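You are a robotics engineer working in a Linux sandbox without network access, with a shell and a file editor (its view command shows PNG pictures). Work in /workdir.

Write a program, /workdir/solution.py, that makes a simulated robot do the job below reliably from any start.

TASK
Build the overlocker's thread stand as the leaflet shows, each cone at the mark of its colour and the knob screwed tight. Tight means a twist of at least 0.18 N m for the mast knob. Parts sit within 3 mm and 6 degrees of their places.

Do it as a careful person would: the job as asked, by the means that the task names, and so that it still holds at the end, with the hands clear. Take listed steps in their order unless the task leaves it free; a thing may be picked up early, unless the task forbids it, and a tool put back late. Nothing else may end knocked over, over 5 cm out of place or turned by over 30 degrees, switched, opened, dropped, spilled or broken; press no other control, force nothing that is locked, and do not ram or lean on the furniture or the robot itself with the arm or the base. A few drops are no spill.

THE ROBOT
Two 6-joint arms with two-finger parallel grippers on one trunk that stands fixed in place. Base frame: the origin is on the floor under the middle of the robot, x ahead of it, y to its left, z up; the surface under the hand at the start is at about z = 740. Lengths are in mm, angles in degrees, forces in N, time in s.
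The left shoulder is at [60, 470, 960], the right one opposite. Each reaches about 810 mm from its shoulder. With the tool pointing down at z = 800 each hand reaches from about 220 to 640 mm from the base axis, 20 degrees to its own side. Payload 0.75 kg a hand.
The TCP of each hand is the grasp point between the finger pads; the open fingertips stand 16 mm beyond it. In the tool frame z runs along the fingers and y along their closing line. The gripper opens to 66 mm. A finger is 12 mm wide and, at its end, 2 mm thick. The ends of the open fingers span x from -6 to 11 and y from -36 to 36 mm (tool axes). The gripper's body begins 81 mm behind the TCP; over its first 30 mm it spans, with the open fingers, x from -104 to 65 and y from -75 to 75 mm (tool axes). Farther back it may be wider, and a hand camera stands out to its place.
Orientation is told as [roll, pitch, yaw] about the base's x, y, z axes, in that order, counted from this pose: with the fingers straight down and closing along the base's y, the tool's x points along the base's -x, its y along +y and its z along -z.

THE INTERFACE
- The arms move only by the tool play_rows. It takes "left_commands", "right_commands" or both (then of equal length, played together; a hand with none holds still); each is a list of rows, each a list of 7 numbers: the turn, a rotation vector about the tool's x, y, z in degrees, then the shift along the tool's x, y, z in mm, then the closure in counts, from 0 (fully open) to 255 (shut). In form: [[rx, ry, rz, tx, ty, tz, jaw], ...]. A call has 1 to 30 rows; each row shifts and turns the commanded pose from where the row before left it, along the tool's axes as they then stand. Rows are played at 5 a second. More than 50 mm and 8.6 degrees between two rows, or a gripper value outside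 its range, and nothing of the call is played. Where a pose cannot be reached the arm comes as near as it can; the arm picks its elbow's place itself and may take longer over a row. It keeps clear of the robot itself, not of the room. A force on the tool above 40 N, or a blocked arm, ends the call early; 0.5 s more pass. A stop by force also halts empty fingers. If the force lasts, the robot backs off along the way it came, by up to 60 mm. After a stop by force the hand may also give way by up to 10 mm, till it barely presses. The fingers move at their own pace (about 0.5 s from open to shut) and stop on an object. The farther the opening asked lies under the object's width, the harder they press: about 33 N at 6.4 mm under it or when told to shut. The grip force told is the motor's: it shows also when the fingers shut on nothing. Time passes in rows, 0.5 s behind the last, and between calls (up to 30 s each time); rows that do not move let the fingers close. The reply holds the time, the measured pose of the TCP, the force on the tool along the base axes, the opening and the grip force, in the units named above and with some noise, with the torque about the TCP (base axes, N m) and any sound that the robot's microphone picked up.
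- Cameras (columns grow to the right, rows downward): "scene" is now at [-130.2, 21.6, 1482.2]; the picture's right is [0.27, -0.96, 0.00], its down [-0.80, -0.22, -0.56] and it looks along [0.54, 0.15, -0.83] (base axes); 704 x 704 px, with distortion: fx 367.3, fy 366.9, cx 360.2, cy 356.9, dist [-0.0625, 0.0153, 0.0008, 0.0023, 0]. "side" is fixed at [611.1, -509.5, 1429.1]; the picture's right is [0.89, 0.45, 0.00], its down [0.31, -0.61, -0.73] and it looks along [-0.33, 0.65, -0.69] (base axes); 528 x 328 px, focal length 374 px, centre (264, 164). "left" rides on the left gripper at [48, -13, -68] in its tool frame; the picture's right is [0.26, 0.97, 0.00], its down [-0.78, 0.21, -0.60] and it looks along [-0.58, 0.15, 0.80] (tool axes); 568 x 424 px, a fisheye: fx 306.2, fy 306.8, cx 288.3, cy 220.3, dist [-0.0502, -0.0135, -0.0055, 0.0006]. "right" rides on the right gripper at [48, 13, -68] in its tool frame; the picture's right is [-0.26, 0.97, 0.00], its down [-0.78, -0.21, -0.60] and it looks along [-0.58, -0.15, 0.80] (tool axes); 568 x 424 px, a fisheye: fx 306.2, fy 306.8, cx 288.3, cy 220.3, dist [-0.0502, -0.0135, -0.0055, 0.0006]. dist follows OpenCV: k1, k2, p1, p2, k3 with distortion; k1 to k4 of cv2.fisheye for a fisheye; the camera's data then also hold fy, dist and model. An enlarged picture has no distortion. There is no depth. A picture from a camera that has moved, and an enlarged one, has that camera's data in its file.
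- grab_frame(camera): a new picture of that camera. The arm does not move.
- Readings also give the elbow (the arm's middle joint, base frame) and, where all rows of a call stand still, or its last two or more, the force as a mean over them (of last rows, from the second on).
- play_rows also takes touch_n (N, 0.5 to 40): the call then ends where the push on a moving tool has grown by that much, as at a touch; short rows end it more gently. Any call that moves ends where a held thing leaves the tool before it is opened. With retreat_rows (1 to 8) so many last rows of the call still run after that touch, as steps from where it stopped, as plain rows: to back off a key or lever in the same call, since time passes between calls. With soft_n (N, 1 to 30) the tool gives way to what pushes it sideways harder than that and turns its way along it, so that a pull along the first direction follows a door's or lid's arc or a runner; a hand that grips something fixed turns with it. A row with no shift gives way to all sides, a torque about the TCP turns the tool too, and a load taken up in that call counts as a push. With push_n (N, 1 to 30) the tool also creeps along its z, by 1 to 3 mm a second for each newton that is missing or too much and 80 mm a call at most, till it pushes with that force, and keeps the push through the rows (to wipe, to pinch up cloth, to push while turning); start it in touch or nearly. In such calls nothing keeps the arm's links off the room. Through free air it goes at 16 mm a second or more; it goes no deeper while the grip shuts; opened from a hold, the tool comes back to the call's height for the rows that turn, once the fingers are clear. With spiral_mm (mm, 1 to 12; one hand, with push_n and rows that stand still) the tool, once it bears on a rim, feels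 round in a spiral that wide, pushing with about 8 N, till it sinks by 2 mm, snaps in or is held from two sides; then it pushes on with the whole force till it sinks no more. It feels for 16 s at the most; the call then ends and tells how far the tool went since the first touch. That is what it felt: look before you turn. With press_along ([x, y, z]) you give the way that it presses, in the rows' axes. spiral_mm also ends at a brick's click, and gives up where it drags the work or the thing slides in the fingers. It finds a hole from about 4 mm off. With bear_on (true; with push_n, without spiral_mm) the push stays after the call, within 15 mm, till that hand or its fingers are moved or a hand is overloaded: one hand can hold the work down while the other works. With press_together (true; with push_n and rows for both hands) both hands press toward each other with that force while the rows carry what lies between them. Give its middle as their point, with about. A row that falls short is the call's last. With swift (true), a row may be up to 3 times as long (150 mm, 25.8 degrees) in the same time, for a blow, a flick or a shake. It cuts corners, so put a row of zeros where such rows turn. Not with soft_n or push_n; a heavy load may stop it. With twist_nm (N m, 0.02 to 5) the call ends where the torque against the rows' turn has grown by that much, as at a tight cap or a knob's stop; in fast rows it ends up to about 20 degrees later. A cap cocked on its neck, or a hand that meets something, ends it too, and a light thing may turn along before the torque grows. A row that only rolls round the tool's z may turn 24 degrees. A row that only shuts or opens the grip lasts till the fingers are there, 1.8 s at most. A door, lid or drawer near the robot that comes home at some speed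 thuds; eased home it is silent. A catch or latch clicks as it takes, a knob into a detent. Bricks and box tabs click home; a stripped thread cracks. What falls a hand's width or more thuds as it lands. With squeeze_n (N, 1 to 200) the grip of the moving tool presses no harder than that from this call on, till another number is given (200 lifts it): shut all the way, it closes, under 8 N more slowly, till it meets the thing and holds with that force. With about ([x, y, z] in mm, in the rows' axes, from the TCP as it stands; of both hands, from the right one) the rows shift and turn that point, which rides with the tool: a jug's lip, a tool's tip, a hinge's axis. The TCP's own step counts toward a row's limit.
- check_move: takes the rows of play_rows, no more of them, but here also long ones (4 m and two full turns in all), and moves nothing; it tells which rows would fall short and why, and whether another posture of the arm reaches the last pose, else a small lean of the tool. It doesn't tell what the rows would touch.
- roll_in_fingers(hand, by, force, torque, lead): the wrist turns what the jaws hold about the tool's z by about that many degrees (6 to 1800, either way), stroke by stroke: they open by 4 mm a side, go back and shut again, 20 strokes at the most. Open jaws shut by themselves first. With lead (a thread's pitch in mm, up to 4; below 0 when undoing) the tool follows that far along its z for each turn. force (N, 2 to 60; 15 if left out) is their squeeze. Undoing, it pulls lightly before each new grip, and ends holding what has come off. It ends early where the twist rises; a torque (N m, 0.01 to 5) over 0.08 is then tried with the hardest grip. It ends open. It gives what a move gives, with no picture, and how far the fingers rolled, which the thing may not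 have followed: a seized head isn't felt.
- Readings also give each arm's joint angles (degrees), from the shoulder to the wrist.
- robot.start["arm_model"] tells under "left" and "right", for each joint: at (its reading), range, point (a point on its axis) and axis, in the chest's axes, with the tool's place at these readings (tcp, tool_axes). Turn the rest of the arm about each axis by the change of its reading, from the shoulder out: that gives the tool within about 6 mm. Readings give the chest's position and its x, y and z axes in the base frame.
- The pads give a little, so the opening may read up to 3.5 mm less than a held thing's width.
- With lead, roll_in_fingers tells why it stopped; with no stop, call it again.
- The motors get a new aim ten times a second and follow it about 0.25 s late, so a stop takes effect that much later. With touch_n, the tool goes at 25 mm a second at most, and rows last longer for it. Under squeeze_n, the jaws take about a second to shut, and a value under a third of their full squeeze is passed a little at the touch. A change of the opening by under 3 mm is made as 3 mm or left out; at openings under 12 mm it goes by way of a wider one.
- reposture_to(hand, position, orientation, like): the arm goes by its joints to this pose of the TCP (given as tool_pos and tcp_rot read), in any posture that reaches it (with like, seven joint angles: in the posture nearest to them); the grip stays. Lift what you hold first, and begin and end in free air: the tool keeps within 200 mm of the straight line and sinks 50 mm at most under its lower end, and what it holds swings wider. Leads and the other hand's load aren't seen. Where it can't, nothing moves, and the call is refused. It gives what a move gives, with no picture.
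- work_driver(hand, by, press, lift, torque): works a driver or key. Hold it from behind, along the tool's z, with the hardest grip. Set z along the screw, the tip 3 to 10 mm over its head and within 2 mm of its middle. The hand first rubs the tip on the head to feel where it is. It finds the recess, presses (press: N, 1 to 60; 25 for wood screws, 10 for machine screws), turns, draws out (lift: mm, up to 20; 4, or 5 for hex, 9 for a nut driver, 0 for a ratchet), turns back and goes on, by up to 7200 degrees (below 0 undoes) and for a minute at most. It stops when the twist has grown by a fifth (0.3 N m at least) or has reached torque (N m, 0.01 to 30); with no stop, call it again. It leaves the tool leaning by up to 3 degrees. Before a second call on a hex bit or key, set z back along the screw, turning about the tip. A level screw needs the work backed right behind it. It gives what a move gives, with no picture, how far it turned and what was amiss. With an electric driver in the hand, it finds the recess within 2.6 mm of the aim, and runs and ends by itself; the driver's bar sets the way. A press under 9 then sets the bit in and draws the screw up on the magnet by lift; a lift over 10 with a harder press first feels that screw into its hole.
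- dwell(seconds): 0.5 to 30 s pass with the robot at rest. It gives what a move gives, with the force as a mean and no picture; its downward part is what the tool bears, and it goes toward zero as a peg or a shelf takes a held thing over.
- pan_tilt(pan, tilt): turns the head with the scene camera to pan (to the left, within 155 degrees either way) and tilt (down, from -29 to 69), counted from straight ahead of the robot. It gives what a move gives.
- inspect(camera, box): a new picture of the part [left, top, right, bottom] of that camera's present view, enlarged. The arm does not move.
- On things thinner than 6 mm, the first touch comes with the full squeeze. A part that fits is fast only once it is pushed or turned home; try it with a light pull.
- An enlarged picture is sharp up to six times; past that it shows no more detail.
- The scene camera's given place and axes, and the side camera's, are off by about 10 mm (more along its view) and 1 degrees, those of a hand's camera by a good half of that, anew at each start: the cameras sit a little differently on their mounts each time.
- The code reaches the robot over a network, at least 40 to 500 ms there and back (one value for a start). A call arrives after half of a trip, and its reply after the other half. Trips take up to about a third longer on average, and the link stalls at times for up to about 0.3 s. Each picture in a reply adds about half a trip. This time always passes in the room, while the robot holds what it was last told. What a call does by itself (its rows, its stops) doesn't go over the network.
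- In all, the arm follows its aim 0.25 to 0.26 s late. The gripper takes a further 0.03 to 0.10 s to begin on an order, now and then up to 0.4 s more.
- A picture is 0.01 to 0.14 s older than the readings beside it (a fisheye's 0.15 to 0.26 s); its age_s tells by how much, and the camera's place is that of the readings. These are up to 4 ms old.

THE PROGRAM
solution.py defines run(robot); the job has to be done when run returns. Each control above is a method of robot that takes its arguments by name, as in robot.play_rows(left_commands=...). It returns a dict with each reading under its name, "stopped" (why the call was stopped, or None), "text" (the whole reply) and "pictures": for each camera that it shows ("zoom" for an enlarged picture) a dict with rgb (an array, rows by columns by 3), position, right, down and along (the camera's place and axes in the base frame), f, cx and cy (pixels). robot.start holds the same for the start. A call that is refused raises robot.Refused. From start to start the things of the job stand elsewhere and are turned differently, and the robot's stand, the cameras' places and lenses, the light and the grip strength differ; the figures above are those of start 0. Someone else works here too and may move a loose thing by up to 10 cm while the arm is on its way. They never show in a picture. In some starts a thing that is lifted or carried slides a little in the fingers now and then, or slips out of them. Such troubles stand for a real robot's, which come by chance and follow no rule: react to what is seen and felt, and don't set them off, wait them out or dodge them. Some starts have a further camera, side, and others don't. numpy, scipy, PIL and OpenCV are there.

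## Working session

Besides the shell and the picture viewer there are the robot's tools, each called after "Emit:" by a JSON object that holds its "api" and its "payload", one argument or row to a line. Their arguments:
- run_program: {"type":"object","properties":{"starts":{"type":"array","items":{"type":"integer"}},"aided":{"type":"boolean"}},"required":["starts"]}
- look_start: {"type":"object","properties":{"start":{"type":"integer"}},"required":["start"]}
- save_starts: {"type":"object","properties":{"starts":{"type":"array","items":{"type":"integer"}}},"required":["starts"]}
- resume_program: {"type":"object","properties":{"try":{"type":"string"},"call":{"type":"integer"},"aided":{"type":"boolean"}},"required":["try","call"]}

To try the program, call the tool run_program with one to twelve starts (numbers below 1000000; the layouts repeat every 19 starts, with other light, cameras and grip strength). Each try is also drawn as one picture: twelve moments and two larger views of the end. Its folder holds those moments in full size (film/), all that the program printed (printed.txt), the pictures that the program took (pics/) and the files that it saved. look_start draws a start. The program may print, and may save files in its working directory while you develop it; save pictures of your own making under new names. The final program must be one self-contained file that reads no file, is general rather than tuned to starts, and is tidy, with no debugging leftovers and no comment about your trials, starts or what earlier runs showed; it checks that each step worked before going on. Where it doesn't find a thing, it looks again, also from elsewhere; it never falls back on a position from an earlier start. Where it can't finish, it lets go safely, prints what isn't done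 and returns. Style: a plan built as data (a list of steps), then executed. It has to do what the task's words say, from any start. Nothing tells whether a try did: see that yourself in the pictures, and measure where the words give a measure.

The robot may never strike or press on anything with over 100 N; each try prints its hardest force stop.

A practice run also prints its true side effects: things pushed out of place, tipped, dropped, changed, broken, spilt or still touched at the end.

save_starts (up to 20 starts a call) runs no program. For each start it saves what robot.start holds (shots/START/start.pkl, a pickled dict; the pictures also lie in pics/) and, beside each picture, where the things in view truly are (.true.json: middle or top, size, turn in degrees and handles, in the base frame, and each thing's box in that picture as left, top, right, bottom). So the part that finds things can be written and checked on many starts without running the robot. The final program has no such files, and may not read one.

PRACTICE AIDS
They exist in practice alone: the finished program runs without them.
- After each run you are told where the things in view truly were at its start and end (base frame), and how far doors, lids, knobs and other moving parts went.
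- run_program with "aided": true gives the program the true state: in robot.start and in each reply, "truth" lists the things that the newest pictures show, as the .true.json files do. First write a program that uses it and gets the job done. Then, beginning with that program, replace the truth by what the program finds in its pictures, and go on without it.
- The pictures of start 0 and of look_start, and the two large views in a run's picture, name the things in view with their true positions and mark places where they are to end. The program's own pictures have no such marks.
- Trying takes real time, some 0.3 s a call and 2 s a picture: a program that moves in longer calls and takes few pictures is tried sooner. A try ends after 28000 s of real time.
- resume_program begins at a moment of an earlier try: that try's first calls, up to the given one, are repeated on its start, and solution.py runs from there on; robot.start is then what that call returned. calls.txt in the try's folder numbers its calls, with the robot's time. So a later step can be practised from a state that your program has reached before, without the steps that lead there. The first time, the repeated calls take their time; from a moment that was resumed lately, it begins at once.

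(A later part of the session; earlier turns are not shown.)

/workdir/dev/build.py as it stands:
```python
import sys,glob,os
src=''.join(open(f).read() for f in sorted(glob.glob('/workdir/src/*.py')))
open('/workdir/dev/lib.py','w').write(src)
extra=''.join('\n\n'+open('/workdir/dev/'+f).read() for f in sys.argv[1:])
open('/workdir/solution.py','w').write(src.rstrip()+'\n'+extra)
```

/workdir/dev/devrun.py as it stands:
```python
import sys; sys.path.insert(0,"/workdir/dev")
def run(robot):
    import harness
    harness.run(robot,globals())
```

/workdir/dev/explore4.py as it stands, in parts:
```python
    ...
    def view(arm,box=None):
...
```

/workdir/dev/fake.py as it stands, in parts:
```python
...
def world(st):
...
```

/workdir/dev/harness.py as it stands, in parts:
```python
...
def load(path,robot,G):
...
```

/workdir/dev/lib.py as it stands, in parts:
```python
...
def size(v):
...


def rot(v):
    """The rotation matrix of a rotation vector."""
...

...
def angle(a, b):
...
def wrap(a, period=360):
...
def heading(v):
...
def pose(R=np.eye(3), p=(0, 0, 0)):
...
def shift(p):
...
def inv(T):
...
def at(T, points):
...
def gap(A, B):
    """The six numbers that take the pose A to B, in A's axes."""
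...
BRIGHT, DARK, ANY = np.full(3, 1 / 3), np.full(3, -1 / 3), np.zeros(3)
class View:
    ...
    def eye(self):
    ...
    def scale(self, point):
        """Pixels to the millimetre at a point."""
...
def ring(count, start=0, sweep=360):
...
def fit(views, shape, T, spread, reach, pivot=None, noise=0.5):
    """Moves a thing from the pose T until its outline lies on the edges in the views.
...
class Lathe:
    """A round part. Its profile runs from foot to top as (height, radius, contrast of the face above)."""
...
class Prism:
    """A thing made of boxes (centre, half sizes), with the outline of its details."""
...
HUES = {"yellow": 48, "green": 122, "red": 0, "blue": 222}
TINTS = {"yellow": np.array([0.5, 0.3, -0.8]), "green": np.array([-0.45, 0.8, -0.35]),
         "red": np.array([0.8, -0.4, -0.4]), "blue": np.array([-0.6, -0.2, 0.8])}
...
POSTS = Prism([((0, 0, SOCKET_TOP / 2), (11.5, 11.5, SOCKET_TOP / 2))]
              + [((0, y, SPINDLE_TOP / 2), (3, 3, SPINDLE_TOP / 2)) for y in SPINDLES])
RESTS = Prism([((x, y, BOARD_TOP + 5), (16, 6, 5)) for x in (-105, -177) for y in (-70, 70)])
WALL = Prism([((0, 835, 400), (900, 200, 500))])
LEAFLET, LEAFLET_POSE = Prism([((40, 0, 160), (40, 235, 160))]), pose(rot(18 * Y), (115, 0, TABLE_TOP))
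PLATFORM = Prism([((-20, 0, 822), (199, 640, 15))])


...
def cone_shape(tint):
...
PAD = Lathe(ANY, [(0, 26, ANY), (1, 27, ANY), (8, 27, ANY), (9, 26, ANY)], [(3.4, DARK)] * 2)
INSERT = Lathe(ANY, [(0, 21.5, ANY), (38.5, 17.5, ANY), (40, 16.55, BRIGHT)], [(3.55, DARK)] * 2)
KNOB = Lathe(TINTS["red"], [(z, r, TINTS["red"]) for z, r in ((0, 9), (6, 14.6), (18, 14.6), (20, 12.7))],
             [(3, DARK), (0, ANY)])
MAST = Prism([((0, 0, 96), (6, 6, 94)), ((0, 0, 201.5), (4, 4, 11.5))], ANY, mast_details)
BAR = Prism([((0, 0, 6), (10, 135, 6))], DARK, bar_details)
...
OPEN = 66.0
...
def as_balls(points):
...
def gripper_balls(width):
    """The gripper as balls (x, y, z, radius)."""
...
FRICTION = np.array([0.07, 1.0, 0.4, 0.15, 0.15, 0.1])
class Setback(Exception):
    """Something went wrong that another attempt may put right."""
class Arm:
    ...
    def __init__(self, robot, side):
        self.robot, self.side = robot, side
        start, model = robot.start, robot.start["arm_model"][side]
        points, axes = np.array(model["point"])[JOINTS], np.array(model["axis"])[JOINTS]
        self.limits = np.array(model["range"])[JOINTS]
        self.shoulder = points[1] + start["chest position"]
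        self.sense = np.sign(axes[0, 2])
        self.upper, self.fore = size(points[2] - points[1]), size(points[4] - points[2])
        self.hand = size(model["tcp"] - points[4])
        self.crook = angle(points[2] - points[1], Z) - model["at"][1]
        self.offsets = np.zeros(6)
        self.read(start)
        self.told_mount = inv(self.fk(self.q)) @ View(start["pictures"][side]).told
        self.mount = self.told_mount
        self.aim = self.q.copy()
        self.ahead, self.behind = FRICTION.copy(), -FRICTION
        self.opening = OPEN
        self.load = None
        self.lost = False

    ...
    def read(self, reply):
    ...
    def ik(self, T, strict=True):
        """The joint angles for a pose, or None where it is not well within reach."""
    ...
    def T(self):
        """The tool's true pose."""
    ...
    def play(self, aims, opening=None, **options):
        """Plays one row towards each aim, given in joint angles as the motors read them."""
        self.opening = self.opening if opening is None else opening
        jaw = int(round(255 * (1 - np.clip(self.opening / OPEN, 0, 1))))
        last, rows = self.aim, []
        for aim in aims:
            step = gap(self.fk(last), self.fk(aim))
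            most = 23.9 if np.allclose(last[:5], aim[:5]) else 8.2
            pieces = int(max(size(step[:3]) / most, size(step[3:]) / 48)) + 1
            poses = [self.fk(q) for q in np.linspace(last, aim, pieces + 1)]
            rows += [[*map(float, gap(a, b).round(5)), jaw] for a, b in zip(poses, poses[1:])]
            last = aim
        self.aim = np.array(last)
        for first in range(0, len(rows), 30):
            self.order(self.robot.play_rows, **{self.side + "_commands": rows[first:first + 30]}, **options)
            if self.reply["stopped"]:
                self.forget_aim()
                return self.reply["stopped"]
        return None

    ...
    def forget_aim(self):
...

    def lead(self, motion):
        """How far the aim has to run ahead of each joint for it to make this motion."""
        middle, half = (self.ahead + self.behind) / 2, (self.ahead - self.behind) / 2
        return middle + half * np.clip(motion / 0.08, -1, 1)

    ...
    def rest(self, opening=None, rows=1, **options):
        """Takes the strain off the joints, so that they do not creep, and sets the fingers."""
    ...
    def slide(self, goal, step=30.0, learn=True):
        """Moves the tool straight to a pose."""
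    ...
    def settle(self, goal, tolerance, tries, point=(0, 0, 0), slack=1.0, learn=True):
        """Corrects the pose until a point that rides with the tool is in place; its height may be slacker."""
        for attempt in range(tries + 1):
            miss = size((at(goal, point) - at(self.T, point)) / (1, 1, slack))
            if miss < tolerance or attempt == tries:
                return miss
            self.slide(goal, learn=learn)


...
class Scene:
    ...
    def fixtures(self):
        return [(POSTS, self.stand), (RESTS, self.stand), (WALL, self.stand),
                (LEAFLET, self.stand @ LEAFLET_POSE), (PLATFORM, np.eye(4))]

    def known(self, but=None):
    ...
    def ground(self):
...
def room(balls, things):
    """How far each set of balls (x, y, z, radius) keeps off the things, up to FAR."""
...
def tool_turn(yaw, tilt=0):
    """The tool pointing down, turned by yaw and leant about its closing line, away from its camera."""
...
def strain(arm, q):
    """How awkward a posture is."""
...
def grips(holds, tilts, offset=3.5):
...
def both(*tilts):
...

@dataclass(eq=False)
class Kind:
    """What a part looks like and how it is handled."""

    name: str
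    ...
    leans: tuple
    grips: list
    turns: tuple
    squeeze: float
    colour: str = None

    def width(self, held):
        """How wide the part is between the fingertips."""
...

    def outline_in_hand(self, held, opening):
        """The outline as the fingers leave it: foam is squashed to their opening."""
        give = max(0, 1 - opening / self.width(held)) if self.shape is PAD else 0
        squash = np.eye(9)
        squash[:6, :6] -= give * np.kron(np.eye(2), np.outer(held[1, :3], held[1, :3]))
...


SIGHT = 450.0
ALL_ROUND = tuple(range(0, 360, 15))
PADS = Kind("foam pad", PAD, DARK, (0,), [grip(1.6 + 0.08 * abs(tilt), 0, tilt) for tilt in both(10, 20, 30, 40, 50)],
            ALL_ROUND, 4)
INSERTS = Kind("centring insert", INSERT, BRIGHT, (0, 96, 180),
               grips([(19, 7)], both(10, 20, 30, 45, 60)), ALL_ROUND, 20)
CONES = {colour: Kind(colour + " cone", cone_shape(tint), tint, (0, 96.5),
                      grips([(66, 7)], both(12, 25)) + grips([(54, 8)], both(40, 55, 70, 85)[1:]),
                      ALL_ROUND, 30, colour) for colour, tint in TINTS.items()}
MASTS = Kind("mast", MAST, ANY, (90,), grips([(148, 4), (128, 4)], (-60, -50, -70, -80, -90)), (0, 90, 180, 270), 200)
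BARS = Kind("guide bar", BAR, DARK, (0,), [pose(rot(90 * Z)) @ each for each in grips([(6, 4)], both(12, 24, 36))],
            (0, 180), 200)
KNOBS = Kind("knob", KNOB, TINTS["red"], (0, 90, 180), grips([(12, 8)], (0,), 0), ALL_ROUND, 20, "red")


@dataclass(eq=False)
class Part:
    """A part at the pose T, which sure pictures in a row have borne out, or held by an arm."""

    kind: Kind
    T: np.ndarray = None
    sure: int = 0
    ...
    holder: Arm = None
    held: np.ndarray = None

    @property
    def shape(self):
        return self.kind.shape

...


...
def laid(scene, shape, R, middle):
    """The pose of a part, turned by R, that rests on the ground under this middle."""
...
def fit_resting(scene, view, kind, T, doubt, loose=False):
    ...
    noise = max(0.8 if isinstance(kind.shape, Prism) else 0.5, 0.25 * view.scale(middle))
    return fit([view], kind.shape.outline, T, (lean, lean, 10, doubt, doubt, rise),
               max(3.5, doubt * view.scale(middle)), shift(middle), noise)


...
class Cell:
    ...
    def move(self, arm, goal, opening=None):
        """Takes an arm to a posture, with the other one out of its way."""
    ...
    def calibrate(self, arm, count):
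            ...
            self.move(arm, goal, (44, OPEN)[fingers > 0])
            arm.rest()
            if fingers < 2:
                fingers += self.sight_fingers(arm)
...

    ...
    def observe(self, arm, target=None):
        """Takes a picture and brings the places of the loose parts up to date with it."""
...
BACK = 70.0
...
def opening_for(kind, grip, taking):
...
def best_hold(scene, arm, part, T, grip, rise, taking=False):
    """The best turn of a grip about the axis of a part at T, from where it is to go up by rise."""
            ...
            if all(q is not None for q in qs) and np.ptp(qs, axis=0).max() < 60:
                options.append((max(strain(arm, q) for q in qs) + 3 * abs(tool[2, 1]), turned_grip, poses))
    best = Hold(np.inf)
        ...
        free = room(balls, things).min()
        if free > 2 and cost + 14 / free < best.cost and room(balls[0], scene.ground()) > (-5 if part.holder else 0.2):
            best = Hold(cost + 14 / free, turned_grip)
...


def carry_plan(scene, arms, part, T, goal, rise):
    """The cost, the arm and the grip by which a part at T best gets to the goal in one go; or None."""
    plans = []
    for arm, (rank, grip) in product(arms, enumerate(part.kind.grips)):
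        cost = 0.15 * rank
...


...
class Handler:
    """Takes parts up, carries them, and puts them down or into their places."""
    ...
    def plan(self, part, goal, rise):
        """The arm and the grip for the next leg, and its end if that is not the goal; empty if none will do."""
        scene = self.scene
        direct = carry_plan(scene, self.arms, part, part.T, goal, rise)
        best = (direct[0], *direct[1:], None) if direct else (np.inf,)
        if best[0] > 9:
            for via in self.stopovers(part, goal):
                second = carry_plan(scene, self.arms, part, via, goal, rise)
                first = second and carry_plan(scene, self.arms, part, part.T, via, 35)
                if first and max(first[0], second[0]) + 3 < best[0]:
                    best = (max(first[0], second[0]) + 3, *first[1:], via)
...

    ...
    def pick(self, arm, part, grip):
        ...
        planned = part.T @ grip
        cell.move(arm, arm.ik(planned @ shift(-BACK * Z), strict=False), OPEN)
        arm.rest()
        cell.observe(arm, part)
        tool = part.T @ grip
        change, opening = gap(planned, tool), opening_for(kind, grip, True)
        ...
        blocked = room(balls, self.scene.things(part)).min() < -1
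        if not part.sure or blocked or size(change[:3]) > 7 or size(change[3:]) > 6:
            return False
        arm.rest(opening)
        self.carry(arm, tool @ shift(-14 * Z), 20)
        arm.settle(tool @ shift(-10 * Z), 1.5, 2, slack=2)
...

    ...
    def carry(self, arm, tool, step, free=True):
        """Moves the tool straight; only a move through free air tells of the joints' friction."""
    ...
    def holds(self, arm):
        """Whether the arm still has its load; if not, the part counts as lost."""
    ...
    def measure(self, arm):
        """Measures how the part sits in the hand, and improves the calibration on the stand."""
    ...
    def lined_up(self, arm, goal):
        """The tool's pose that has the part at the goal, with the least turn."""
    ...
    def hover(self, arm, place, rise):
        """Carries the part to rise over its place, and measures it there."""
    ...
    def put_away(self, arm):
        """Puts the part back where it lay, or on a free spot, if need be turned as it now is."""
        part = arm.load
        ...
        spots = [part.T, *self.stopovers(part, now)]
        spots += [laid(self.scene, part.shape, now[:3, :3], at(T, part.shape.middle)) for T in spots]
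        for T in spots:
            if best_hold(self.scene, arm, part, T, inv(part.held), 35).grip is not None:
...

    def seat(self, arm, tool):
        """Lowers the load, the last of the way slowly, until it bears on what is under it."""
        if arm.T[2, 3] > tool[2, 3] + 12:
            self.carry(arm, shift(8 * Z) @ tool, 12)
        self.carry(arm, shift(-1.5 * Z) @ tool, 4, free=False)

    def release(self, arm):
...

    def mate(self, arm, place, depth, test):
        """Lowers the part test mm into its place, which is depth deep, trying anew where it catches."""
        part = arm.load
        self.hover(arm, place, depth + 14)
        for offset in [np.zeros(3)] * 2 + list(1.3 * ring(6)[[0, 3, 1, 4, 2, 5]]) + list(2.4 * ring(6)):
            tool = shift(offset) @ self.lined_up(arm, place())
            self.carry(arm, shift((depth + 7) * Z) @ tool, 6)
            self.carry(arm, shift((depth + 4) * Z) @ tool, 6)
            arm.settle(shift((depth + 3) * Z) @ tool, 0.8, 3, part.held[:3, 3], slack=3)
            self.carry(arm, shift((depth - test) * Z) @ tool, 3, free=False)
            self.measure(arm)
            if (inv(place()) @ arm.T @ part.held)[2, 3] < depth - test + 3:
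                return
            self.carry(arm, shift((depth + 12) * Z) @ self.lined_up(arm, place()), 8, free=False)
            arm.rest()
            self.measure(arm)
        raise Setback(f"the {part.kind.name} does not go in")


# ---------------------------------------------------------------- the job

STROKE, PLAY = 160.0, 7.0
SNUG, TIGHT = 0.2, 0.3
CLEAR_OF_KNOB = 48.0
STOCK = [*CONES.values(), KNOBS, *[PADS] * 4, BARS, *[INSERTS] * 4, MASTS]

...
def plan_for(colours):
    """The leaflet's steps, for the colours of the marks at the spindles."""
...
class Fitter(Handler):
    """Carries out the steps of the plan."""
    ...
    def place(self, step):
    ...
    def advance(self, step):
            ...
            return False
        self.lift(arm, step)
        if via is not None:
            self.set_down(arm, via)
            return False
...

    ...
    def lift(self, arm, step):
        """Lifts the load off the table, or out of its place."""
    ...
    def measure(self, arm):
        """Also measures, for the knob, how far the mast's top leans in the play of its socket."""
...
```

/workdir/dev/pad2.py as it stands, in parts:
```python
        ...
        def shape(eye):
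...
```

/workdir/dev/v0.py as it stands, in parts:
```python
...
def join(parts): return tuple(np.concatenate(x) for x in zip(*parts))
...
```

```bash
cd /workdir/dev; cat >> dv.py <<'E'

def ck(run,k):
    """cell and fitter from a checkpoint"""
    import harness, lib
    G=vars(lib); robot=types.SimpleNamespace()
    c,_=harness.load(f'/workdir/runs/{run}/ck{k:02d}.pkl',robot,G)
    return c,Fitter(c),plan_for(c.scene.colours)
E
cat > t15.py <<'E'
from dv import *
def why(scene, arm, part, T, grip, rise, taking=False):
    gripper, things = gripper_balls(opening_for(part.kind, grip, taking)), scene.things(part)
    steps = [shift(-back * Z) for back in (0, 12, 24, 45, BACK)[:5 if taking else 3]]; out=[]
    for turn in part.kind.turns:
        tool = T @ pose(rot(turn * Z)) @ grip
        if tool[2, 2] < 0.05 and abs(tool[2, 1]) < 0.45:
            poses = [tool @ step for step in steps] + [shift(share * rise * Z) @ tool for share in (0.2, 0.5, 1)]
            qs = [arm.ik(poses[k]) for k in (0, len(steps) - 1, -1)]
            if all(q is not None for q in qs):
                balls = np.array([np.c_[at(each, gripper[:, :3]), gripper[:, 3]] for each in poses])
                fr=[room(balls,[t]).min() for t in things]; i=int(np.argmin(fr)); th=things[i]
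                out.append(f'{turn}: s{max(strain(arm,q) for q in qs):.1f} ptp{np.ptp(qs, axis=0).max():.0f} f{fr[i]:.1f}#{i} g{room(balls[0], scene.ground()):.1f}')
    return out
if __name__=='__main__':
  for run in ('016_start114','016_start116'):
    c,h,plan=ck(run,12); p=[p for p in c.scene.parts if p.kind is MASTS][0]; print(inv(c.scene.stand)@p.T,[ (i+5,q.kind.name) for i,q in enumerate(c.scene.known(p))])
    for g in MASTS.grips:
        print(round(angle(g[:3,2],-Z)),why(c.scene,c.arms[0],p,p.T,g,35,True),'|',why(c.scene,c.arms[0],p,h.place(plan[12]),g,44))
E
python3 t15.py
```

```text
[[   0.4    0.9   -0.  -101.2]
 [  -0.    -0.    -1.   105.5]
 [  -0.9    0.4    0.     0. ]
 [   0.     0.     0.     1. ]] [(5, 'yellow cone'), (6, 'green cone'), (7, 'red cone'), (8, 'blue cone'), (9, 'knob'), (10, 'foam pad'), (11, 'foam pad'), (12, 'foam pad'), (13, 'foam pad'), (14, 'guide bar'), (15, 'centring insert'), (16, 'centring insert'), (17, 'centring insert'), (18, 'centring insert')]
60 [] | ['90: s1.0 ptp9 f-3.0#5 g40.0', '180: s1.4 ptp12 f35.6#6 g40.0']
50 [] | ['90: s0.8 ptp8 f19.9#5 g40.0', '180: s1.1 ptp12 f35.9#6 g40.0']
70 [] | ['90: s1.2 ptp8 f-17.3#5 g40.0', '180: s1.7 ptp10 f34.4#6 g40.0']
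80 [] | ['90: s1.4 ptp8 f-35.3#5 g40.0', '180: s1.9 ptp9 f30.2#4 g40.0']
90 [] | ['90: s1.5 ptp8 f-51.6#5 g26.5', '180: s2.1 ptp9 f21.7#14 g40.0']
60 [] | ['90: s1.1 ptp9 f-11.5#5 g40.0', '180: s1.5 ptp12 f22.8#6 g40.0']
50 [] | ['90: s0.9 ptp9 f2.5#5 g40.0', '180: s1.1 ptp13 f23.4#6 g40.0', '270: s0.4 ptp8 f2.5#8 g40.0']
70 [] | ['90: s1.2 ptp8 f-25.4#5 g40.0', '180: s1.8 ptp10 f21.7#6 g40.0']
80 [] | ['90: s1.4 ptp7 f-37.6#5 g30.1', '180: s2.0 ptp9 f20.7#6 g40.0']
90 [] | ['90: s1.5 ptp8 f-53.9#5 g6.5', '180: s2.1 ptp9 f2.7#14 g20.5']
[[   0.     1.    -0.  -104.3]
 [  -0.    -0.    -1.   105.4]
 [  -1.     0.     0.     0.4]
 [   0.     0.     0.     1. ]] [(5, 'yellow cone'), (6, 'green cone'), (7, 'red cone'), (8, 'blue cone'), (9, 'knob'), (10, 'foam pad'), (11, 'foam pad'), (12, 'foam pad'), (13, 'foam pad'), (14, 'guide bar'), (15, 'centring insert'), (16, 'centring insert'), (17, 'centring insert'), (18, 'centring insert')]
60 ['180: s1.1 ptp12 f13.2#8 g9.8'] | ['90: s1.0 ptp9 f-3.0#5 g40.0', '180: s1.4 ptp12 f35.6#7 g40.0']
50 ['180: s1.2 ptp14 f7.0#8 g9.5'] | ['90: s0.8 ptp8 f19.9#5 g40.0', '180: s1.1 ptp12 f35.9#7 g40.0']
70 ['180: s1.1 ptp12 f12.9#7 g10.3'] | ['90: s1.2 ptp8 f-17.3#5 g40.0', '180: s1.7 ptp10 f34.4#7 g40.0']
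80 ['180: s1.0 ptp11 f12.1#7 g11.0'] | ['90: s1.4 ptp7 f-35.3#5 g40.0', '180: s2.0 ptp9 f31.4#4 g40.0']
90 ['180: s0.9 ptp11 f11.7#7 g11.7'] | ['90: s1.5 ptp7 f-51.6#5 g26.5', '180: s2.1 ptp9 f21.5#14 g40.0']
60 ['180: s1.2 ptp12 f9.6#7 g9.5'] | ['90: s1.0 ptp9 f-11.5#5 g40.0', '180: s1.5 ptp12 f22.8#7 g40.0']
50 ['180: s1.2 ptp13 f11.7#8 g9.2'] | ['90: s0.8 ptp8 f2.5#5 g40.0', '180: s1.1 ptp13 f23.4#7 g40.0', '270: s0.4 ptp8 f2.5#8 g40.0']
70 ['180: s1.1 ptp12 f9.2#7 g10.0'] | ['90: s1.2 ptp8 f-25.4#5 g40.0', '180: s1.8 ptp10 f21.7#7 g40.0']
80 ['180: s1.0 ptp12 f9.2#7 g10.7'] | ['90: s1.4 ptp7 f-37.6#5 g30.1', '180: s2.0 ptp9 f20.7#7 g40.0']
90 ['180: s0.9 ptp12 f16.1#7 g11.4'] | ['90: s1.5 ptp8 f-53.9#5 g6.5', '180: s2.1 ptp9 f2.7#14 g20.5']
```

```bash
cd /workdir/dev; cat fake.py; grep -h "out of reach" -m1 ../runs/016_start126/texts.txt | head -1 | cut -c1-100; grep -h "left the tool" ../runs/016_start1*/texts.txt | cut -c1-330
```

```text
from dv import *
import time
KEY={'foam pad':'pad','centring insert':'insert','knob':'knob','mast':'square mast','guide bar':'bar'}
def world(st):
    s=pickle.load(open(f'../shots/{st}/start.pkl','rb')); c=Cell(types.SimpleNamespace(start=s))
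    sc=c.scene=Scene(shift(true_stand(st)+[0,0,2]),list(HUES))
    for kind in [*CONES.values(),KNOBS,PADS,BARS,INSERTS,MASTS]:
        key=KEY.get(kind.name,kind.name)
        for t in truth(st):
            if (key in t['name']) or (kind.name.endswith('cone') and kind.colour in t['name'] and 'cone' in t['name']):
                m=np.array(t['centre'])
                if kind is MASTS: T=pose(rot(-93*Z)@rot(90*Y)); T=shift(m-at(T,kind.shape.middle))@T
                elif t['tilt']>60: T=laid(sc,kind.shape,rot(80*Z)@rot(96.5*Y),m)
                elif t['tilt']:
                    d=at(inv(sc.stand),m)-BOARD_CENTRE; out=X if abs(d[0])-160>abs(d[1])-390 else -Y
                    T=laid(sc,kind.shape,rot(t['tilt']*np.cross(Z,out)),m)
                else: T=shift(m-kind.shape.middle); T[2,3]=759 if kind is BARS else 749
                sc.parts.append(Part(kind,T,2))
    return c
if __name__=='__main__':
  import sys
  for st in map(int,sys.argv[1:]):
    c=world(st); sc=c.scene; h=Handler(c); out=[]; t0=time.time()
    steps=[(PADS,y,0,70) for y in SPINDLES]+[(INSERTS,y,9,61) for y in SPINDLES]+[(CONES[k],y,9,61) for k,y in zip(HUES,SPINDLES)]+[(MASTS,0,0,30),(BARS,0,190,23),(KNOBS,0,202,11)]
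    for kind,y,z,depth in steps:
        goal=sc.stand@shift((0,y,z)); s=kind.name[0].upper()+':'
        part=min((p for p in sc.parts if p.kind is kind and not p.placed),key=lambda p:size(p.middle-c.arms[0].shoulder))
        try:
            for leg in range(3):
                leg=h.plan(part,goal,depth+14)
                if not leg: raise Setback('')
                arm,grip,via=leg
                cost=carry_plan(sc,[arm],part,part.T,goal if via is None else via,depth+14 if via is None else 35)[0]
                s+=f"{arm.side[0]}{angle(grip[:3,2],-Z):.0f}({cost:.0f})"
                part.T=goal if via is None else via
                if via is None: break
        except Setback as e: s+='FAIL'; part.T=goal
        part.placed=True; out.append(s)
    print(st,' '.join(out),round(time.time()-t0))
#544 play_rows [] ['time: 877.0', "left hand out of reach, approached as far as the arm can: row 2 (
#148 play_rows [] ['time: 250.8', "left joints allow a turn about the tool's z of: [240.0, -110.0]", 'stopped in row 4 (left hand): the held thing left the tool; the commanded pose is now the measured one']
#150 play_rows [] ['time: 253.8', "left joints allow a turn about the tool's z of: [250.0, -100.0]", 'stopped in row 5 (left hand): the held thing left the tool; the commanded pose is now the measured one']
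#547 play_rows [] ['time: 1012.2', "left joints allow a turn about the tool's z of: [140.0, -200.0]", 'stopped in row 4 (left hand): the held thing left the tool; the commanded pose is now the measured one']
```

```bash
cd /workdir; awk '$1>=243 && $1<=275' runs/016_start116/notes.txt | cut -c1-170; grep "^#14[5-9]\|^#15[0-4]" runs/016_start116/truth.txt | cut -c1-120;  awk '$1>=1005 && $1<=1030' runs/016_start123/notes.txt | cut -c1-170; grep "^#54[4-9]\|^#55[0-2]" runs/016_start123/truth.txt | cut -c1-140
```

```text
243     slide 30 by 3 err [-2.1 -0.8  0.4] q [ 1 -2  5  6 -2 -1] F [-13   6   1]
244     slide 30 by 2 err [-0.3 -1.2  0.2] q [ 0  0  1  5  0 -3] F [-14   5   2]
245     slide 30 by 1 err [-0.5 -0.2 -0.5] q [ 1  1  0 -1  1  0] F [-3  0 -7]
246     slide 3 by 11 err [-1.6 -0.6 -0.1] q [ 1 -1  5  6 -2 -5] F [ 3 -1  6]
246 measure 36 foam pad w 47.50 moved [-0.2 -0.1 -0.   0.1 -0.1 -0.1] scores ['0.93/59', '0.93/59'] stand 0.87/157 [-0.   0.3  0.5] at [ -0.2 -48.4  62.1]
249     slide 12 by 54 err [-0.9 -0.5  0.1] q [0 0 2 5 0 0] F [-9  5  5]
251 STOP left stopped in row 4 (left hand): the held thing left the tool; the commanded pose is now the measured one
251     slide 4 by 10 err [-0.1 -1.3  2.4] q [ 1 -3  0  3  2 -1] F [ 5 -1  0]
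251 !! carry the left arm was stopped
251 PRINT foam pad: the left arm was stopped
254 STOP left stopped in row 5 (left hand): the held thing left the tool; the commanded pose is now the measured one
254     slide 12 by 83 err [  0.    0.5 -25.2] q [ -1  29   9  20 -28 -35] F [ 1  0 -1]
254 !! carry the left arm was stopped
254 PRINT foam pad: the left arm was stopped
257     slide 8 by 20 err [ 0.8 -0.3  0.1] q [ 0  1 -1  1 -1 -2] F [ 6 -3 -8]
265 sight 37 foam pad 0.97/63 [ 0.6 -0.2 -0.  -0.  -0.  -0.8]
265 confirm True foam pad
265 STEP 3 call 160
265 PLAN foam pad -123.00 right from [  26. -406.  -14.] tilt 30 None
273 observe 38 right target [ 0.2 -2.1  0.  -0.6  3.9 -1.1]
#145 t=246.5 foa.pad[407, 157, 828]/5
#147 t=248.6 foa.pad[407, 157, 775]/5
#148 t=250.8 foa.pad[407, 157, 768]/1
#150 t=253.8 foa.pad[407, 157, 767]/0
1006     slide 20 by 58 err [0.4 1.3 1.1] q [ 0 -2  1 -4  3  1] F [ 1 -3  6]
1007     slide 30 by 5 err [ 0.3  0.7 -0.2] q [ 0  1 -1 -3  2  1] F [ 0 -2  5]
1008     slide 5 by 10 err [ 1.2 -0.1  0.2] q [-1  2 -3  0  3  0] F [ 1 -4  5]
1010 picked True guide bar w 19.20 grip 33.30
1012 STOP left stopped in row 4 (left hand): the held thing left the tool; the commanded pose is now the measured one
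1012     slide 12 by 35 err [ 2.3 -2.6  4.1] q [-1 -5 -1  0 -4  2] F [-2  3 -1]
1012 !! carry the left arm was stopped
1012 PRINT guide bar: the left arm was stopped
1016     slide 8 by 20 err [ 3.3 -0.1  3.7] q [-2 -6  1 -3 -4  2] F [-1  1 -9]
1024 observe 97 left guide bar:found[-172.   -4.    1.]/0
#546 t=1010.0 gui.bar[332, 155, 765]/0
#547 t=1012.2 gui.bar[335, 152, 765]/0
```

```bash
cd /workdir; python3 - <<'E'
import re
def sub(f,a,b,n=1):
    s=open(f).read(); assert s.count(a)>=1,(f,a); 
    if n==1: assert s.count(a)==1,(f,a,s.count(a))
    open(f,'w').write(s.replace(a,b))
C,D,F,G,H,I,J=['src/'+x+'.py' for x in 'c_shapes d_arm f_scene g_parts h_cell i_handling j_job'.split()]
sub(C,'''PLATFORM = Prism([((-20, 0, 822), (199, 640, 15))])
''','''
# The robot's own platform, and the foot and the turret of an arm that stands on it.
PLATFORM = Prism([((-20, 0, 822), (199, 640, 15))])
FOOT, TURRET = [Lathe(ANY, [(0, r, ANY), (height, r, ANY)], []) for r, height in ((118, 53), (60, 180))]
ROBOT = [(PLATFORM, np.eye(4))] + [(shape, shift((60, y, 837))) for shape in (FOOT, TURRET) for y in (470, -470)]
''')
sub(F,'''        return [(POSTS, self.stand), (RESTS, self.stand), (WALL, self.stand),
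                (LEAFLET, self.stand @ LEAFLET_POSE), (PLATFORM, np.eye(4))]''',
'''        return [(shape, self.stand) for shape in (POSTS, RESTS, WALL)] + [(LEAFLET, self.stand @ LEAFLET_POSE), *ROBOT]''')
# arm
sub(D,'''            if self.reply["stopped"]:
                self.forget_aim()
                return self.reply["stopped"]
''','''            if self.reply["stopped"] or "out of reach" in self.reply["text"]:
                self.forget_aim()
                return self.reply["stopped"] or "out of reach"
''')
sub(D,'''        self.ahead, self.behind = FRICTION.copy(), -FRICTION
        self.opening''','''        self.forget_friction()
        self.opening''')
sub(D,'''    def lead(self, motion):''','''    def forget_friction(self):
        self.ahead, self.behind = FRICTION, -FRICTION

    def lead(self, motion):''')
sub(D,'''        for attempt in range(tries + 1):
            miss = size((at(goal, point) - at(self.T, point)) / (1, 1, slack))
            if miss < tolerance or attempt == tries:
                return miss
            self.slide(goal, learn=learn)
''','''        miss, stopped = np.inf, None
        for attempt in range(tries + 1):
            before, miss = miss, size((at(goal, point) - at(self.T, point)) / (1, 1, slack))
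            if miss < tolerance or attempt == tries or stopped or miss > max(5, 0.8 * before):
                return miss
            stopped = self.slide(goal, learn=learn)
''')
# kinds
sub(G,'''    """What a part looks like and how it is handled."""''','''    """What a part looks like and how it is handled. The spare grips do for carrying it, not for fitting it."""''')
sub(G,'''    grips: list
    turns''','''    grips: list
    spare: list
    turns''')
sub(G,'''        give = max(0, 1 - opening / self.width(held)) if self.shape is PAD else 0
''','''        give = max(0, 1 - (opening + 1.4) / self.width(held)) if self.shape is PAD else 0
''')
s=open(G).read(); a=s.index('SIGHT = 450'); b=s.index('@dataclass(eq=False)\nclass Part')
s=s[:a]+'''SIGHT = 450.0
ALL_ROUND = tuple(range(0, 360, 15))
PAD_GRIPS = [grip(1.6 + 0.08 * abs(tilt), 0, tilt) for tilt in (-30, -20, -10, -40, 0, -50, 10, 20, 30, 40, 50)]
PADS = Kind("foam pad", PAD, DARK, (0,), PAD_GRIPS[:7], PAD_GRIPS[7:], ALL_ROUND, 4)
INSERTS = Kind("centring insert", INSERT, BRIGHT, (0, 96, 180),
               grips([(19, 7)], both(10, 20, 30, 45, 60)), grips([(19, 7)], (135, -135)), ALL_ROUND, 20)
CONES = {colour: Kind(colour + " cone", cone_shape(tint), tint, (0, 96.5),
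                      grips([(66, 7)], both(12, 25)) + grips([(54, 8)], both(40, 55, 70, 85)[1:]), [],
                      ALL_ROUND, 30, colour) for colour, tint in TINTS.items()}
MASTS = Kind("mast", MAST, ANY, (90,), grips([(148, 4), (128, 4)], (-60, -50, -70, -80, -90)), [],
             (0, 90, 180, 270), 200)
BARS = Kind("guide bar", BAR, DARK, (0,), [pose(rot(90 * Z)) @ each for each in grips([(6, 4)], both(12, 24, 36))], [],
            (0, 180), 200)
KNOBS = Kind("knob", KNOB, TINTS["red"], (0, 90, 180), grips([(12, 8)], (0,), 0),
             grips([(12, 5)], both(15, 30, 45, 60, 135)[1:]), ALL_ROUND, 20, "red")


'''+s[b:]
open(G,'w').write(s)
sub(G,'''    held: np.ndarray = None

''','''    held: np.ndarray = None
    failed: tuple = ()

''')
sub(G,'''    """A part at the pose T, which sure pictures in a row have borne out, or held by an arm."""''',
'''    """A part at the pose T, which sure pictures in a row have borne out, or held by an arm.

    failed lists the poses of the tool in which an attempt to take it up came to nothing.
    """''')
sub(G,'''    return fit([view], kind.shape.outline, T, (lean, lean, 10, doubt, doubt, rise),
               max(3.5, doubt * view.scale(middle)), shift(middle), noise)
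''','''    seen = fit([view], kind.shape.outline, T, (lean, lean, 10, doubt, doubt, rise),
               max(3.5, doubt * view.scale(middle)), shift(middle), noise)
    if kind is MASTS and abs(seen.T[2, 2]) < 0.5:
        seen.T = seen.T @ pose(rot(wrap(heading(seen.T[2]), 90) * Z))
    return seen
''')
# handling
sub(I,'''                options.append((max(strain(arm, q) for q in qs) + 3 * abs(tool[2, 1]), turned_grip, poses))''',
'''                jinx = sum(8 * np.exp(-(size(gap(tool, other)) / 25) ** 2) for other in part.failed if taking)
                options.append((max(strain(arm, q) for q in qs) + 3 * abs(tool[2, 1]) + jinx, turned_grip, poses))''')
sub(I,'''(-5 if part.holder else 0.2)''','''(-10 if part.holder else 0.2)''')
sub(I,'''def carry_plan(scene, arms, part, T, goal, rise):
    """The cost, the arm and the grip by which a part at T best gets to the goal in one go; or None."""
    plans = []
    for arm, (rank, grip) in product(arms, enumerate(part.kind.grips)):''','''def carry_plan(scene, arms, part, T, goal, rise, spare=()):
    """The cost, the arm and the grip by which a part at T best gets to the goal in one go; or None."""
    plans = []
    for arm, (rank, grip) in product(arms, enumerate([*part.kind.grips, *spare])):''')
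sub(I,'''                second = carry_plan(scene, self.arms, part, via, goal, rise)
                first = second and carry_plan(scene, self.arms, part, part.T, via, 35)
''','''                second = (8,) if part.T[2, 2] < -0.7 else carry_plan(scene, self.arms, part, via, goal, rise)
                first = second and carry_plan(scene, self.arms, part, part.T, via, 35, part.kind.spare)
''')
sub(I,'''        """The arm and the grip for the next leg, and its end if that is not the goal; empty if none will do."""''',
'''        """The arm and the grip for the next leg, and its end if that is not the goal; empty if none will do.

        A part that is upside down is first laid on its side.
        """''')
sub(I,'''        cell.move(arm, arm.ik(planned @ shift(-BACK * Z), strict=False), OPEN)
        arm.rest()
        cell.observe(arm, part)
''','''        failed, part.failed = part.failed, (*part.failed, planned)
        cell.move(arm, arm.ik(planned @ shift(-BACK * Z), strict=False), OPEN)
        arm.rest()
        cell.observe(arm, part)
''')
sub(I,'''size(change[3:]) > 6:
            return False
''','''size(change[3:]) > 6:
            part.failed = failed
            return False
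''')
sub(I,'''        spots += [laid(self.scene, part.shape, now[:3, :3], at(T, part.shape.middle)) for T in spots]
''','''        spots += [laid(self.scene, part.shape, R, at(T, part.shape.middle))
                  for R in (now[:3, :3], tool_turn(0) @ part.held[:3, :3]) for T in spots]
''')
sub(I,'''        """Puts the part back where it lay, or on a free spot, if need be turned as it now is."""''',
'''        """Puts the part back where it lay, or on a free spot, if need be turned as the hand can manage."""''')
sub(I,'''        """Lowers the load, the last of the way slowly, until it bears on what is under it."""
        if arm.T[2, 3] > tool[2, 3] + 12:
            self.carry(arm, shift(8 * Z) @ tool, 12)
        self.carry(arm, shift(-1.5 * Z) @ tool, 4, free=False)
''','''        """Lowers the load, the last of the way slowly, until it or the hand comes to the ground."""
        free = room(arm.balls(arm.ik(tool, strict=False), gripper_balls(arm.width)), self.scene.ground())
        tool = shift(-min(free, 1.5) * Z) @ tool
        if arm.T[2, 3] > tool[2, 3] + 13:
            self.carry(arm, shift(9.5 * Z) @ tool, 12)
        arm.slide(tool, 4, learn=False)
''')
s=open(I).read(); a=s.index('    def mate(')
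s=s[:a]+'''    def mate(self, arm, place, depth, test):
        """Lowers the part test mm into its place, which is depth deep, trying anew where it catches."""
        part = arm.load
        self.hover(arm, place, depth + 14)
        first = part.held
        for offset in [np.zeros(3)] * 2 + list(1.3 * ring(6)[[0, 3, 1, 4, 2, 5]]) + list(2.4 * ring(6)):
            tool = shift(offset) @ self.lined_up(arm, place())
            self.carry(arm, shift((depth + 7) * Z) @ tool, 6)
            self.carry(arm, shift((depth + 4) * Z) @ tool, 6)
            if arm.settle(shift((depth + 3) * Z) @ tool, 0.8, 3, part.held[:3, 3], slack=3) > 4:
                raise Setback(f"the {arm.side} arm is held up")
            self.carry(arm, shift((depth - test) * Z) @ tool, 3, free=False)
            self.measure(arm)
            foot = (inv(place()) @ arm.T @ part.held)[:3, 3]
            if foot[2] < depth - test + 3 and size(foot[:2]) < 5:
                return
            self.carry(arm, shift((depth + 12 - foot[2]) * Z) @ arm.T, 8, free=False)
            if size(gap(first, part.held)[:3]) > 12:
                raise Setback(f"the {part.kind.name} has turned in the hand")
            arm.rest()
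            self.measure(arm)
        raise Setback(f"the {part.kind.name} does not go in")


'''
open(I,'w').write(s)
sub(J,'''        self.lift(arm, step)
        if via is not None:''','''        self.lift(arm, step)
        part.failed = ()
        if via is not None:''')
sub(J,'''            arm.rest()
            if not self.holds(arm):''','''            arm.forget_friction()
            arm.rest()
            if not self.holds(arm):''')
E
cd dev; python3 build.py devrun.py; sed -i 's/via is None else 35)\[0\]/via is None else 35,() if via is None else kind.spare)[0]/; s/{angle(grip\[:3,2\],-Z):.0f}/{angle(grip[:3,2],-Z)*-np.sign(grip[2,0]):.0f}/' fake.py; (python3 fake.py 0 1 2 3 4 5 6 7 8 9 > /tmp/f1 &  python3 fake.py 10 11 12 13 14 15 16 17 18 > /tmp/f2; wait); cat /tmp/f1 /tmp/f2
```

```text
0 F:l-20(2) F:l-20(3) F:l-30(3) F:r-30(2) C:l-10(3) C:l0(2) C:l30(4) C:r30(3) Y:l0(1) G:l-85(5)l-40(8) R:l0(1) B:l0(1) M:l-60(4) G:l0(5) K:l0(3) 25
1 F:l-40(9) F:r-10(2)l0(3) F:r-10(2)l0(3) F:r-30(3) C:l0(2) C:l30(4) C:l30(3) C:r-30(3) Y:l0(1) G:l0(1) R:l0(1) B:l12(2) M:l-60(4) G:l0(2) K:l0(3) 21
2 F:l-20(2) F:l-30(3) F:l-30(5) F:r-30(2) C:l0(2) C:l-30(4) C:l20(3) C:r30(3) Y:l0(1) G:l-85(5)l-40(9) R:l0(1) B:l0(1) M:l-60(4) G:l0(5) K:l0(6) 25
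3 F:l-10(1) F:l-20(2) F:l-20(2) F:l-30(2) C:l0(2) C:l-10(3) C:l-10(3) C:l0(2) Y:l0(1) G:l0(1) R:l85(6)l0(1) B:l0(1) M:l-50(4) G:l-12(6) K:l0(4) 21
4 F:r10(2)l0(2) F:r-10(2)l0(2) F:r-10(2)l0(2) F:r-30(3) C:l10(2) C:l20(3) C:l30(3) C:r-30(3) Y:l0(1) G:l0(1) R:l0(1) B:l12(2) M:l-60(4) G:l0(2) K:l0(2) 26
5 F:l-20(2) F:l-20(3) F:r0(1)l-10(2) F:r-30(2) C:l-10(3) C:l0(2) C:l10(3) C:r30(4) Y:l0(1) G:l0(1) R:l0(1) B:l0(1) M:l-60(4) G:l0(5) K:l0(4) 20
6 F:l-10(2) F:l-20(2) F:l-20(2) F:l-40(3) C:l0(2) C:l-10(3) C:l0(2) C:l10(2) Y:l0(1) G:l0(1) R:l-70(7) B:l0(1) M:l-50(4) G:l-12(6) K:l0(4) 18
7 F:l-20(3) F:l-30(4) F:r-30(5) F:r-30(2) C:l0(2) C:l20(3) C:r-30(4) C:r20(3) Y:l0(1) G:l0(1) R:l0(1) B:l12(2) M:l-60(4) G:l0(5) K:l0(5) 14
8 F:l-20(3) F:r-10(2)l0(3) F:l-30(5) F:r-50(8) C:l0(2) C:l0(2) C:l10(2) C:l20(2) Y:l0(1) G:l0(1) R:l-85(5)l-40(8) B:l0(1) M:l-50(4) G:l-12(3) K:l0(3) 27
9 F:l10(2) F:l-30(4) F:r-20(2)l10(2) F:r-30(3) C:l10(2) C:l45(7) C:r60(7) C:r30(4) Y:l0(1) G:l85(8)l0(1) R:l12(1) B:l-25(3) M:l-70(5) G:l-24(3) K:l0(8) 22
10 F:l-30(5) F:r-10(2)l-10(3) F:r-20(4) F:r10(2) C:l10(3) C:r-10(2)l0(2) C:r20(3) C:r-10(2) Y:l12(1) G:l0(1) R:l70(5) B:l12(2) M:l-70(4) G:l0(5) K:l0(2) 26
11 F:l-10(2) F:l-20(2) F:l-20(3) F:l-50(5) C:l0(2) C:l-10(3) C:l-10(3) C:l10(2) Y:l0(1) G:l0(1) R:l0(1) B:l0(1) M:l-50(4) G:l-12(6) K:l0(5) 19
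12 F:l-20(2) F:l-30(4) F:l-30(5) F:r-30(3) C:l0(2) C:l10(2) C:l30(4) C:r30(3) Y:l0(1) G:l85(6)l0(1) R:l85(7)l0(1) B:l0(1) M:l-60(4) G:l0(5) K:l0(9) 27
13 F:l-10(2) F:l50(5)l-20(2) F:r-20(2)l-10(2) F:l-40(4) C:l0(2) C:l0(2) C:l0(2) C:l10(2) Y:l0(1) G:l85(5)l0(1) R:l0(1) B:l0(1) M:l-50(4) G:l-12(3) K:l0(3) 32
14 F:l-20(5) F:r-10(1)l-20(2) F:r-30(4)l0(3) F:r-30(3) C:l10(2) C:l20(5) C:l30(3) C:r-30(3) Y:l0(1) G:l0(1) R:l-85(5)l55(9) B:l12(2) M:l-60(4) G:l0(2) K:l0(3) 27
15 F:l-10(2) F:l-20(3) F:r0(2)l-10(2) F:r-30(2) C:l-10(3) C:l0(2) C:l10(2) C:r30(3) Y:l0(1) G:l0(1) R:l0(1) B:l0(1) M:l-60(4) G:l0(5) K:l0(3) 20
16 F:l-10(2) F:l-20(3) F:l-20(2) F:r-30(3) C:l-10(3) C:l-30(4) C:l30(4) C:r30(3) Y:l0(1) G:l0(1) R:l0(1) B:l0(1) M:l-60(4) G:l0(5) K:l0(6) 18
17 F:l-10(2) F:l-20(2) F:r0(3)l-20(2) F:r50(8)l-20(2) C:l0(2) C:l0(2) C:l10(2) C:l45(4) Y:l0(1) G:l0(1) R:l0(1) B:l0(1) M:l-50(4) G:l-12(3) K:l0(3) 23
18 F:l-20(2) F:l-30(2) F:l-20(3) F:r-40(3) C:l-10(3) C:l0(2) C:l-10(3) C:l10(2) Y:l0(1) G:l0(1) R:l0(1) B:l0(1) M:l-50(4) G:l-12(6) K:l0(6) 19
```

```bash
cd /workdir/dev; cat > cover.py <<'E'
from fake import *
import sys
c=world(1); sc=c.scene; h=Handler(c); plan=plan_for(list(HUES)); allparts=list(sc.parts)
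for name in sys.argv[1:]:
    k={'pad':1,'insert':5,'cone':10,'knob':14}[name]; step=plan[k]
    sc.parts=[Part(s.kind,sc.stand@shift((0,s.y,s.z)),2,True) for s in plan[:k]]+[p for p in allparts if p.kind in (MASTS,BARS) and k<12]
    part=Part(step.kind,None,2); sc.parts.append(part); print(name)
    for x in (195,210,235,270):
        row=[]
        for y in (-220,-60,30,370,420,470,540,640,740):
            part.T=laid(sc,part.shape,np.eye(3),np.array([x,y,760.]))
            if room(as_balls(at(part.T,part.shape.skin)),sc.things(part))<0: row.append('   -   '); continue
            best=min((best_hold(sc,arm,part,part.T,g,35,True).cost,arm.side[0],i) for arm in c.arms for i,g in enumerate(part.kind.grips+part.kind.spare))
            row.append(f'{best[1]}{best[2]:<2}{best[0]:4.0f}')
        print(x,' | '.join(row))
E
python3 cover.py pad insert cone knob
```

```text
pad
195 r3    1 | r3    1 | l0    1 | l3    1 | l3    1 | l3    1 | l3    1 | l3    1 | l3    2
210 r0    1 | r0    1 | l0    1 | l0    1 | l3    0 | l3    0 | l3    0 | l3    0 | l3    1
235 r3    0 | r1    1 | r2    1 | l3    0 | l0    0 | l0    0 | l0    0 | l0    0 | l3    1
270 r1    0 | r1    0 | r4    1 | l3    0 | l1    0 | l1    0 | l1    0 | l1    0 | l3    1
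insert
195 r8    1 | r8    1 | l6    1 | l8    1 | l8    1 | l8    1 | l8    1 | l8    1 | l8    2
210 r6    1 | r6    1 | l6    1 | l6    1 | l8    1 | l8    1 | l6    1 | l8    0 | l8    1
235 r6    0 | r4    0 | r2    1 | l4    0 | l6    0 | l6    0 | l6    0 | l6    0 | l8    1
270 r2    0 | r2    0 |    -    | l4    0 | l4    0 | l4    0 | l4    0 | l2    0 | l6    1
cone
195    -    |    -    |    -    |    -    |    -    |    -    |    -    |    -    | l4    1
210 r2    1 | r2    1 | l2    1 | l2    1 | l4    1 | l4    1 | l4    1 | l2    0 | l6    1
235 r4    0 | r4    0 | l4    0 | l4    0 | l4    0 | l4    0 | l4    0 | l2    0 | l4    1
270 r2    0 | r2    0 |    -    | l2    0 | l2    0 | l4    0 | l2    0 | l2    0 | l4    1
knob
195 r4    1 | r4    1 | l4    1 | l4    1 | l4    1 | l4    2 | l4    1 | l6    1 | l6    2
210 r4    1 | r4    1 | l4    1 | l4    1 | l4    1 | l4    1 | l4    1 | l6    0 | l6    1
235 r6    0 | r4    1 | l2    1 | l4    0 | l4    0 | l4    0 | l4    0 | l4    0 | l6    1
270 r2    0 | r2    0 | l2    1 | l2    0 | l2    0 | l2    0 | l2    0 | l2    0 | l6    1
```

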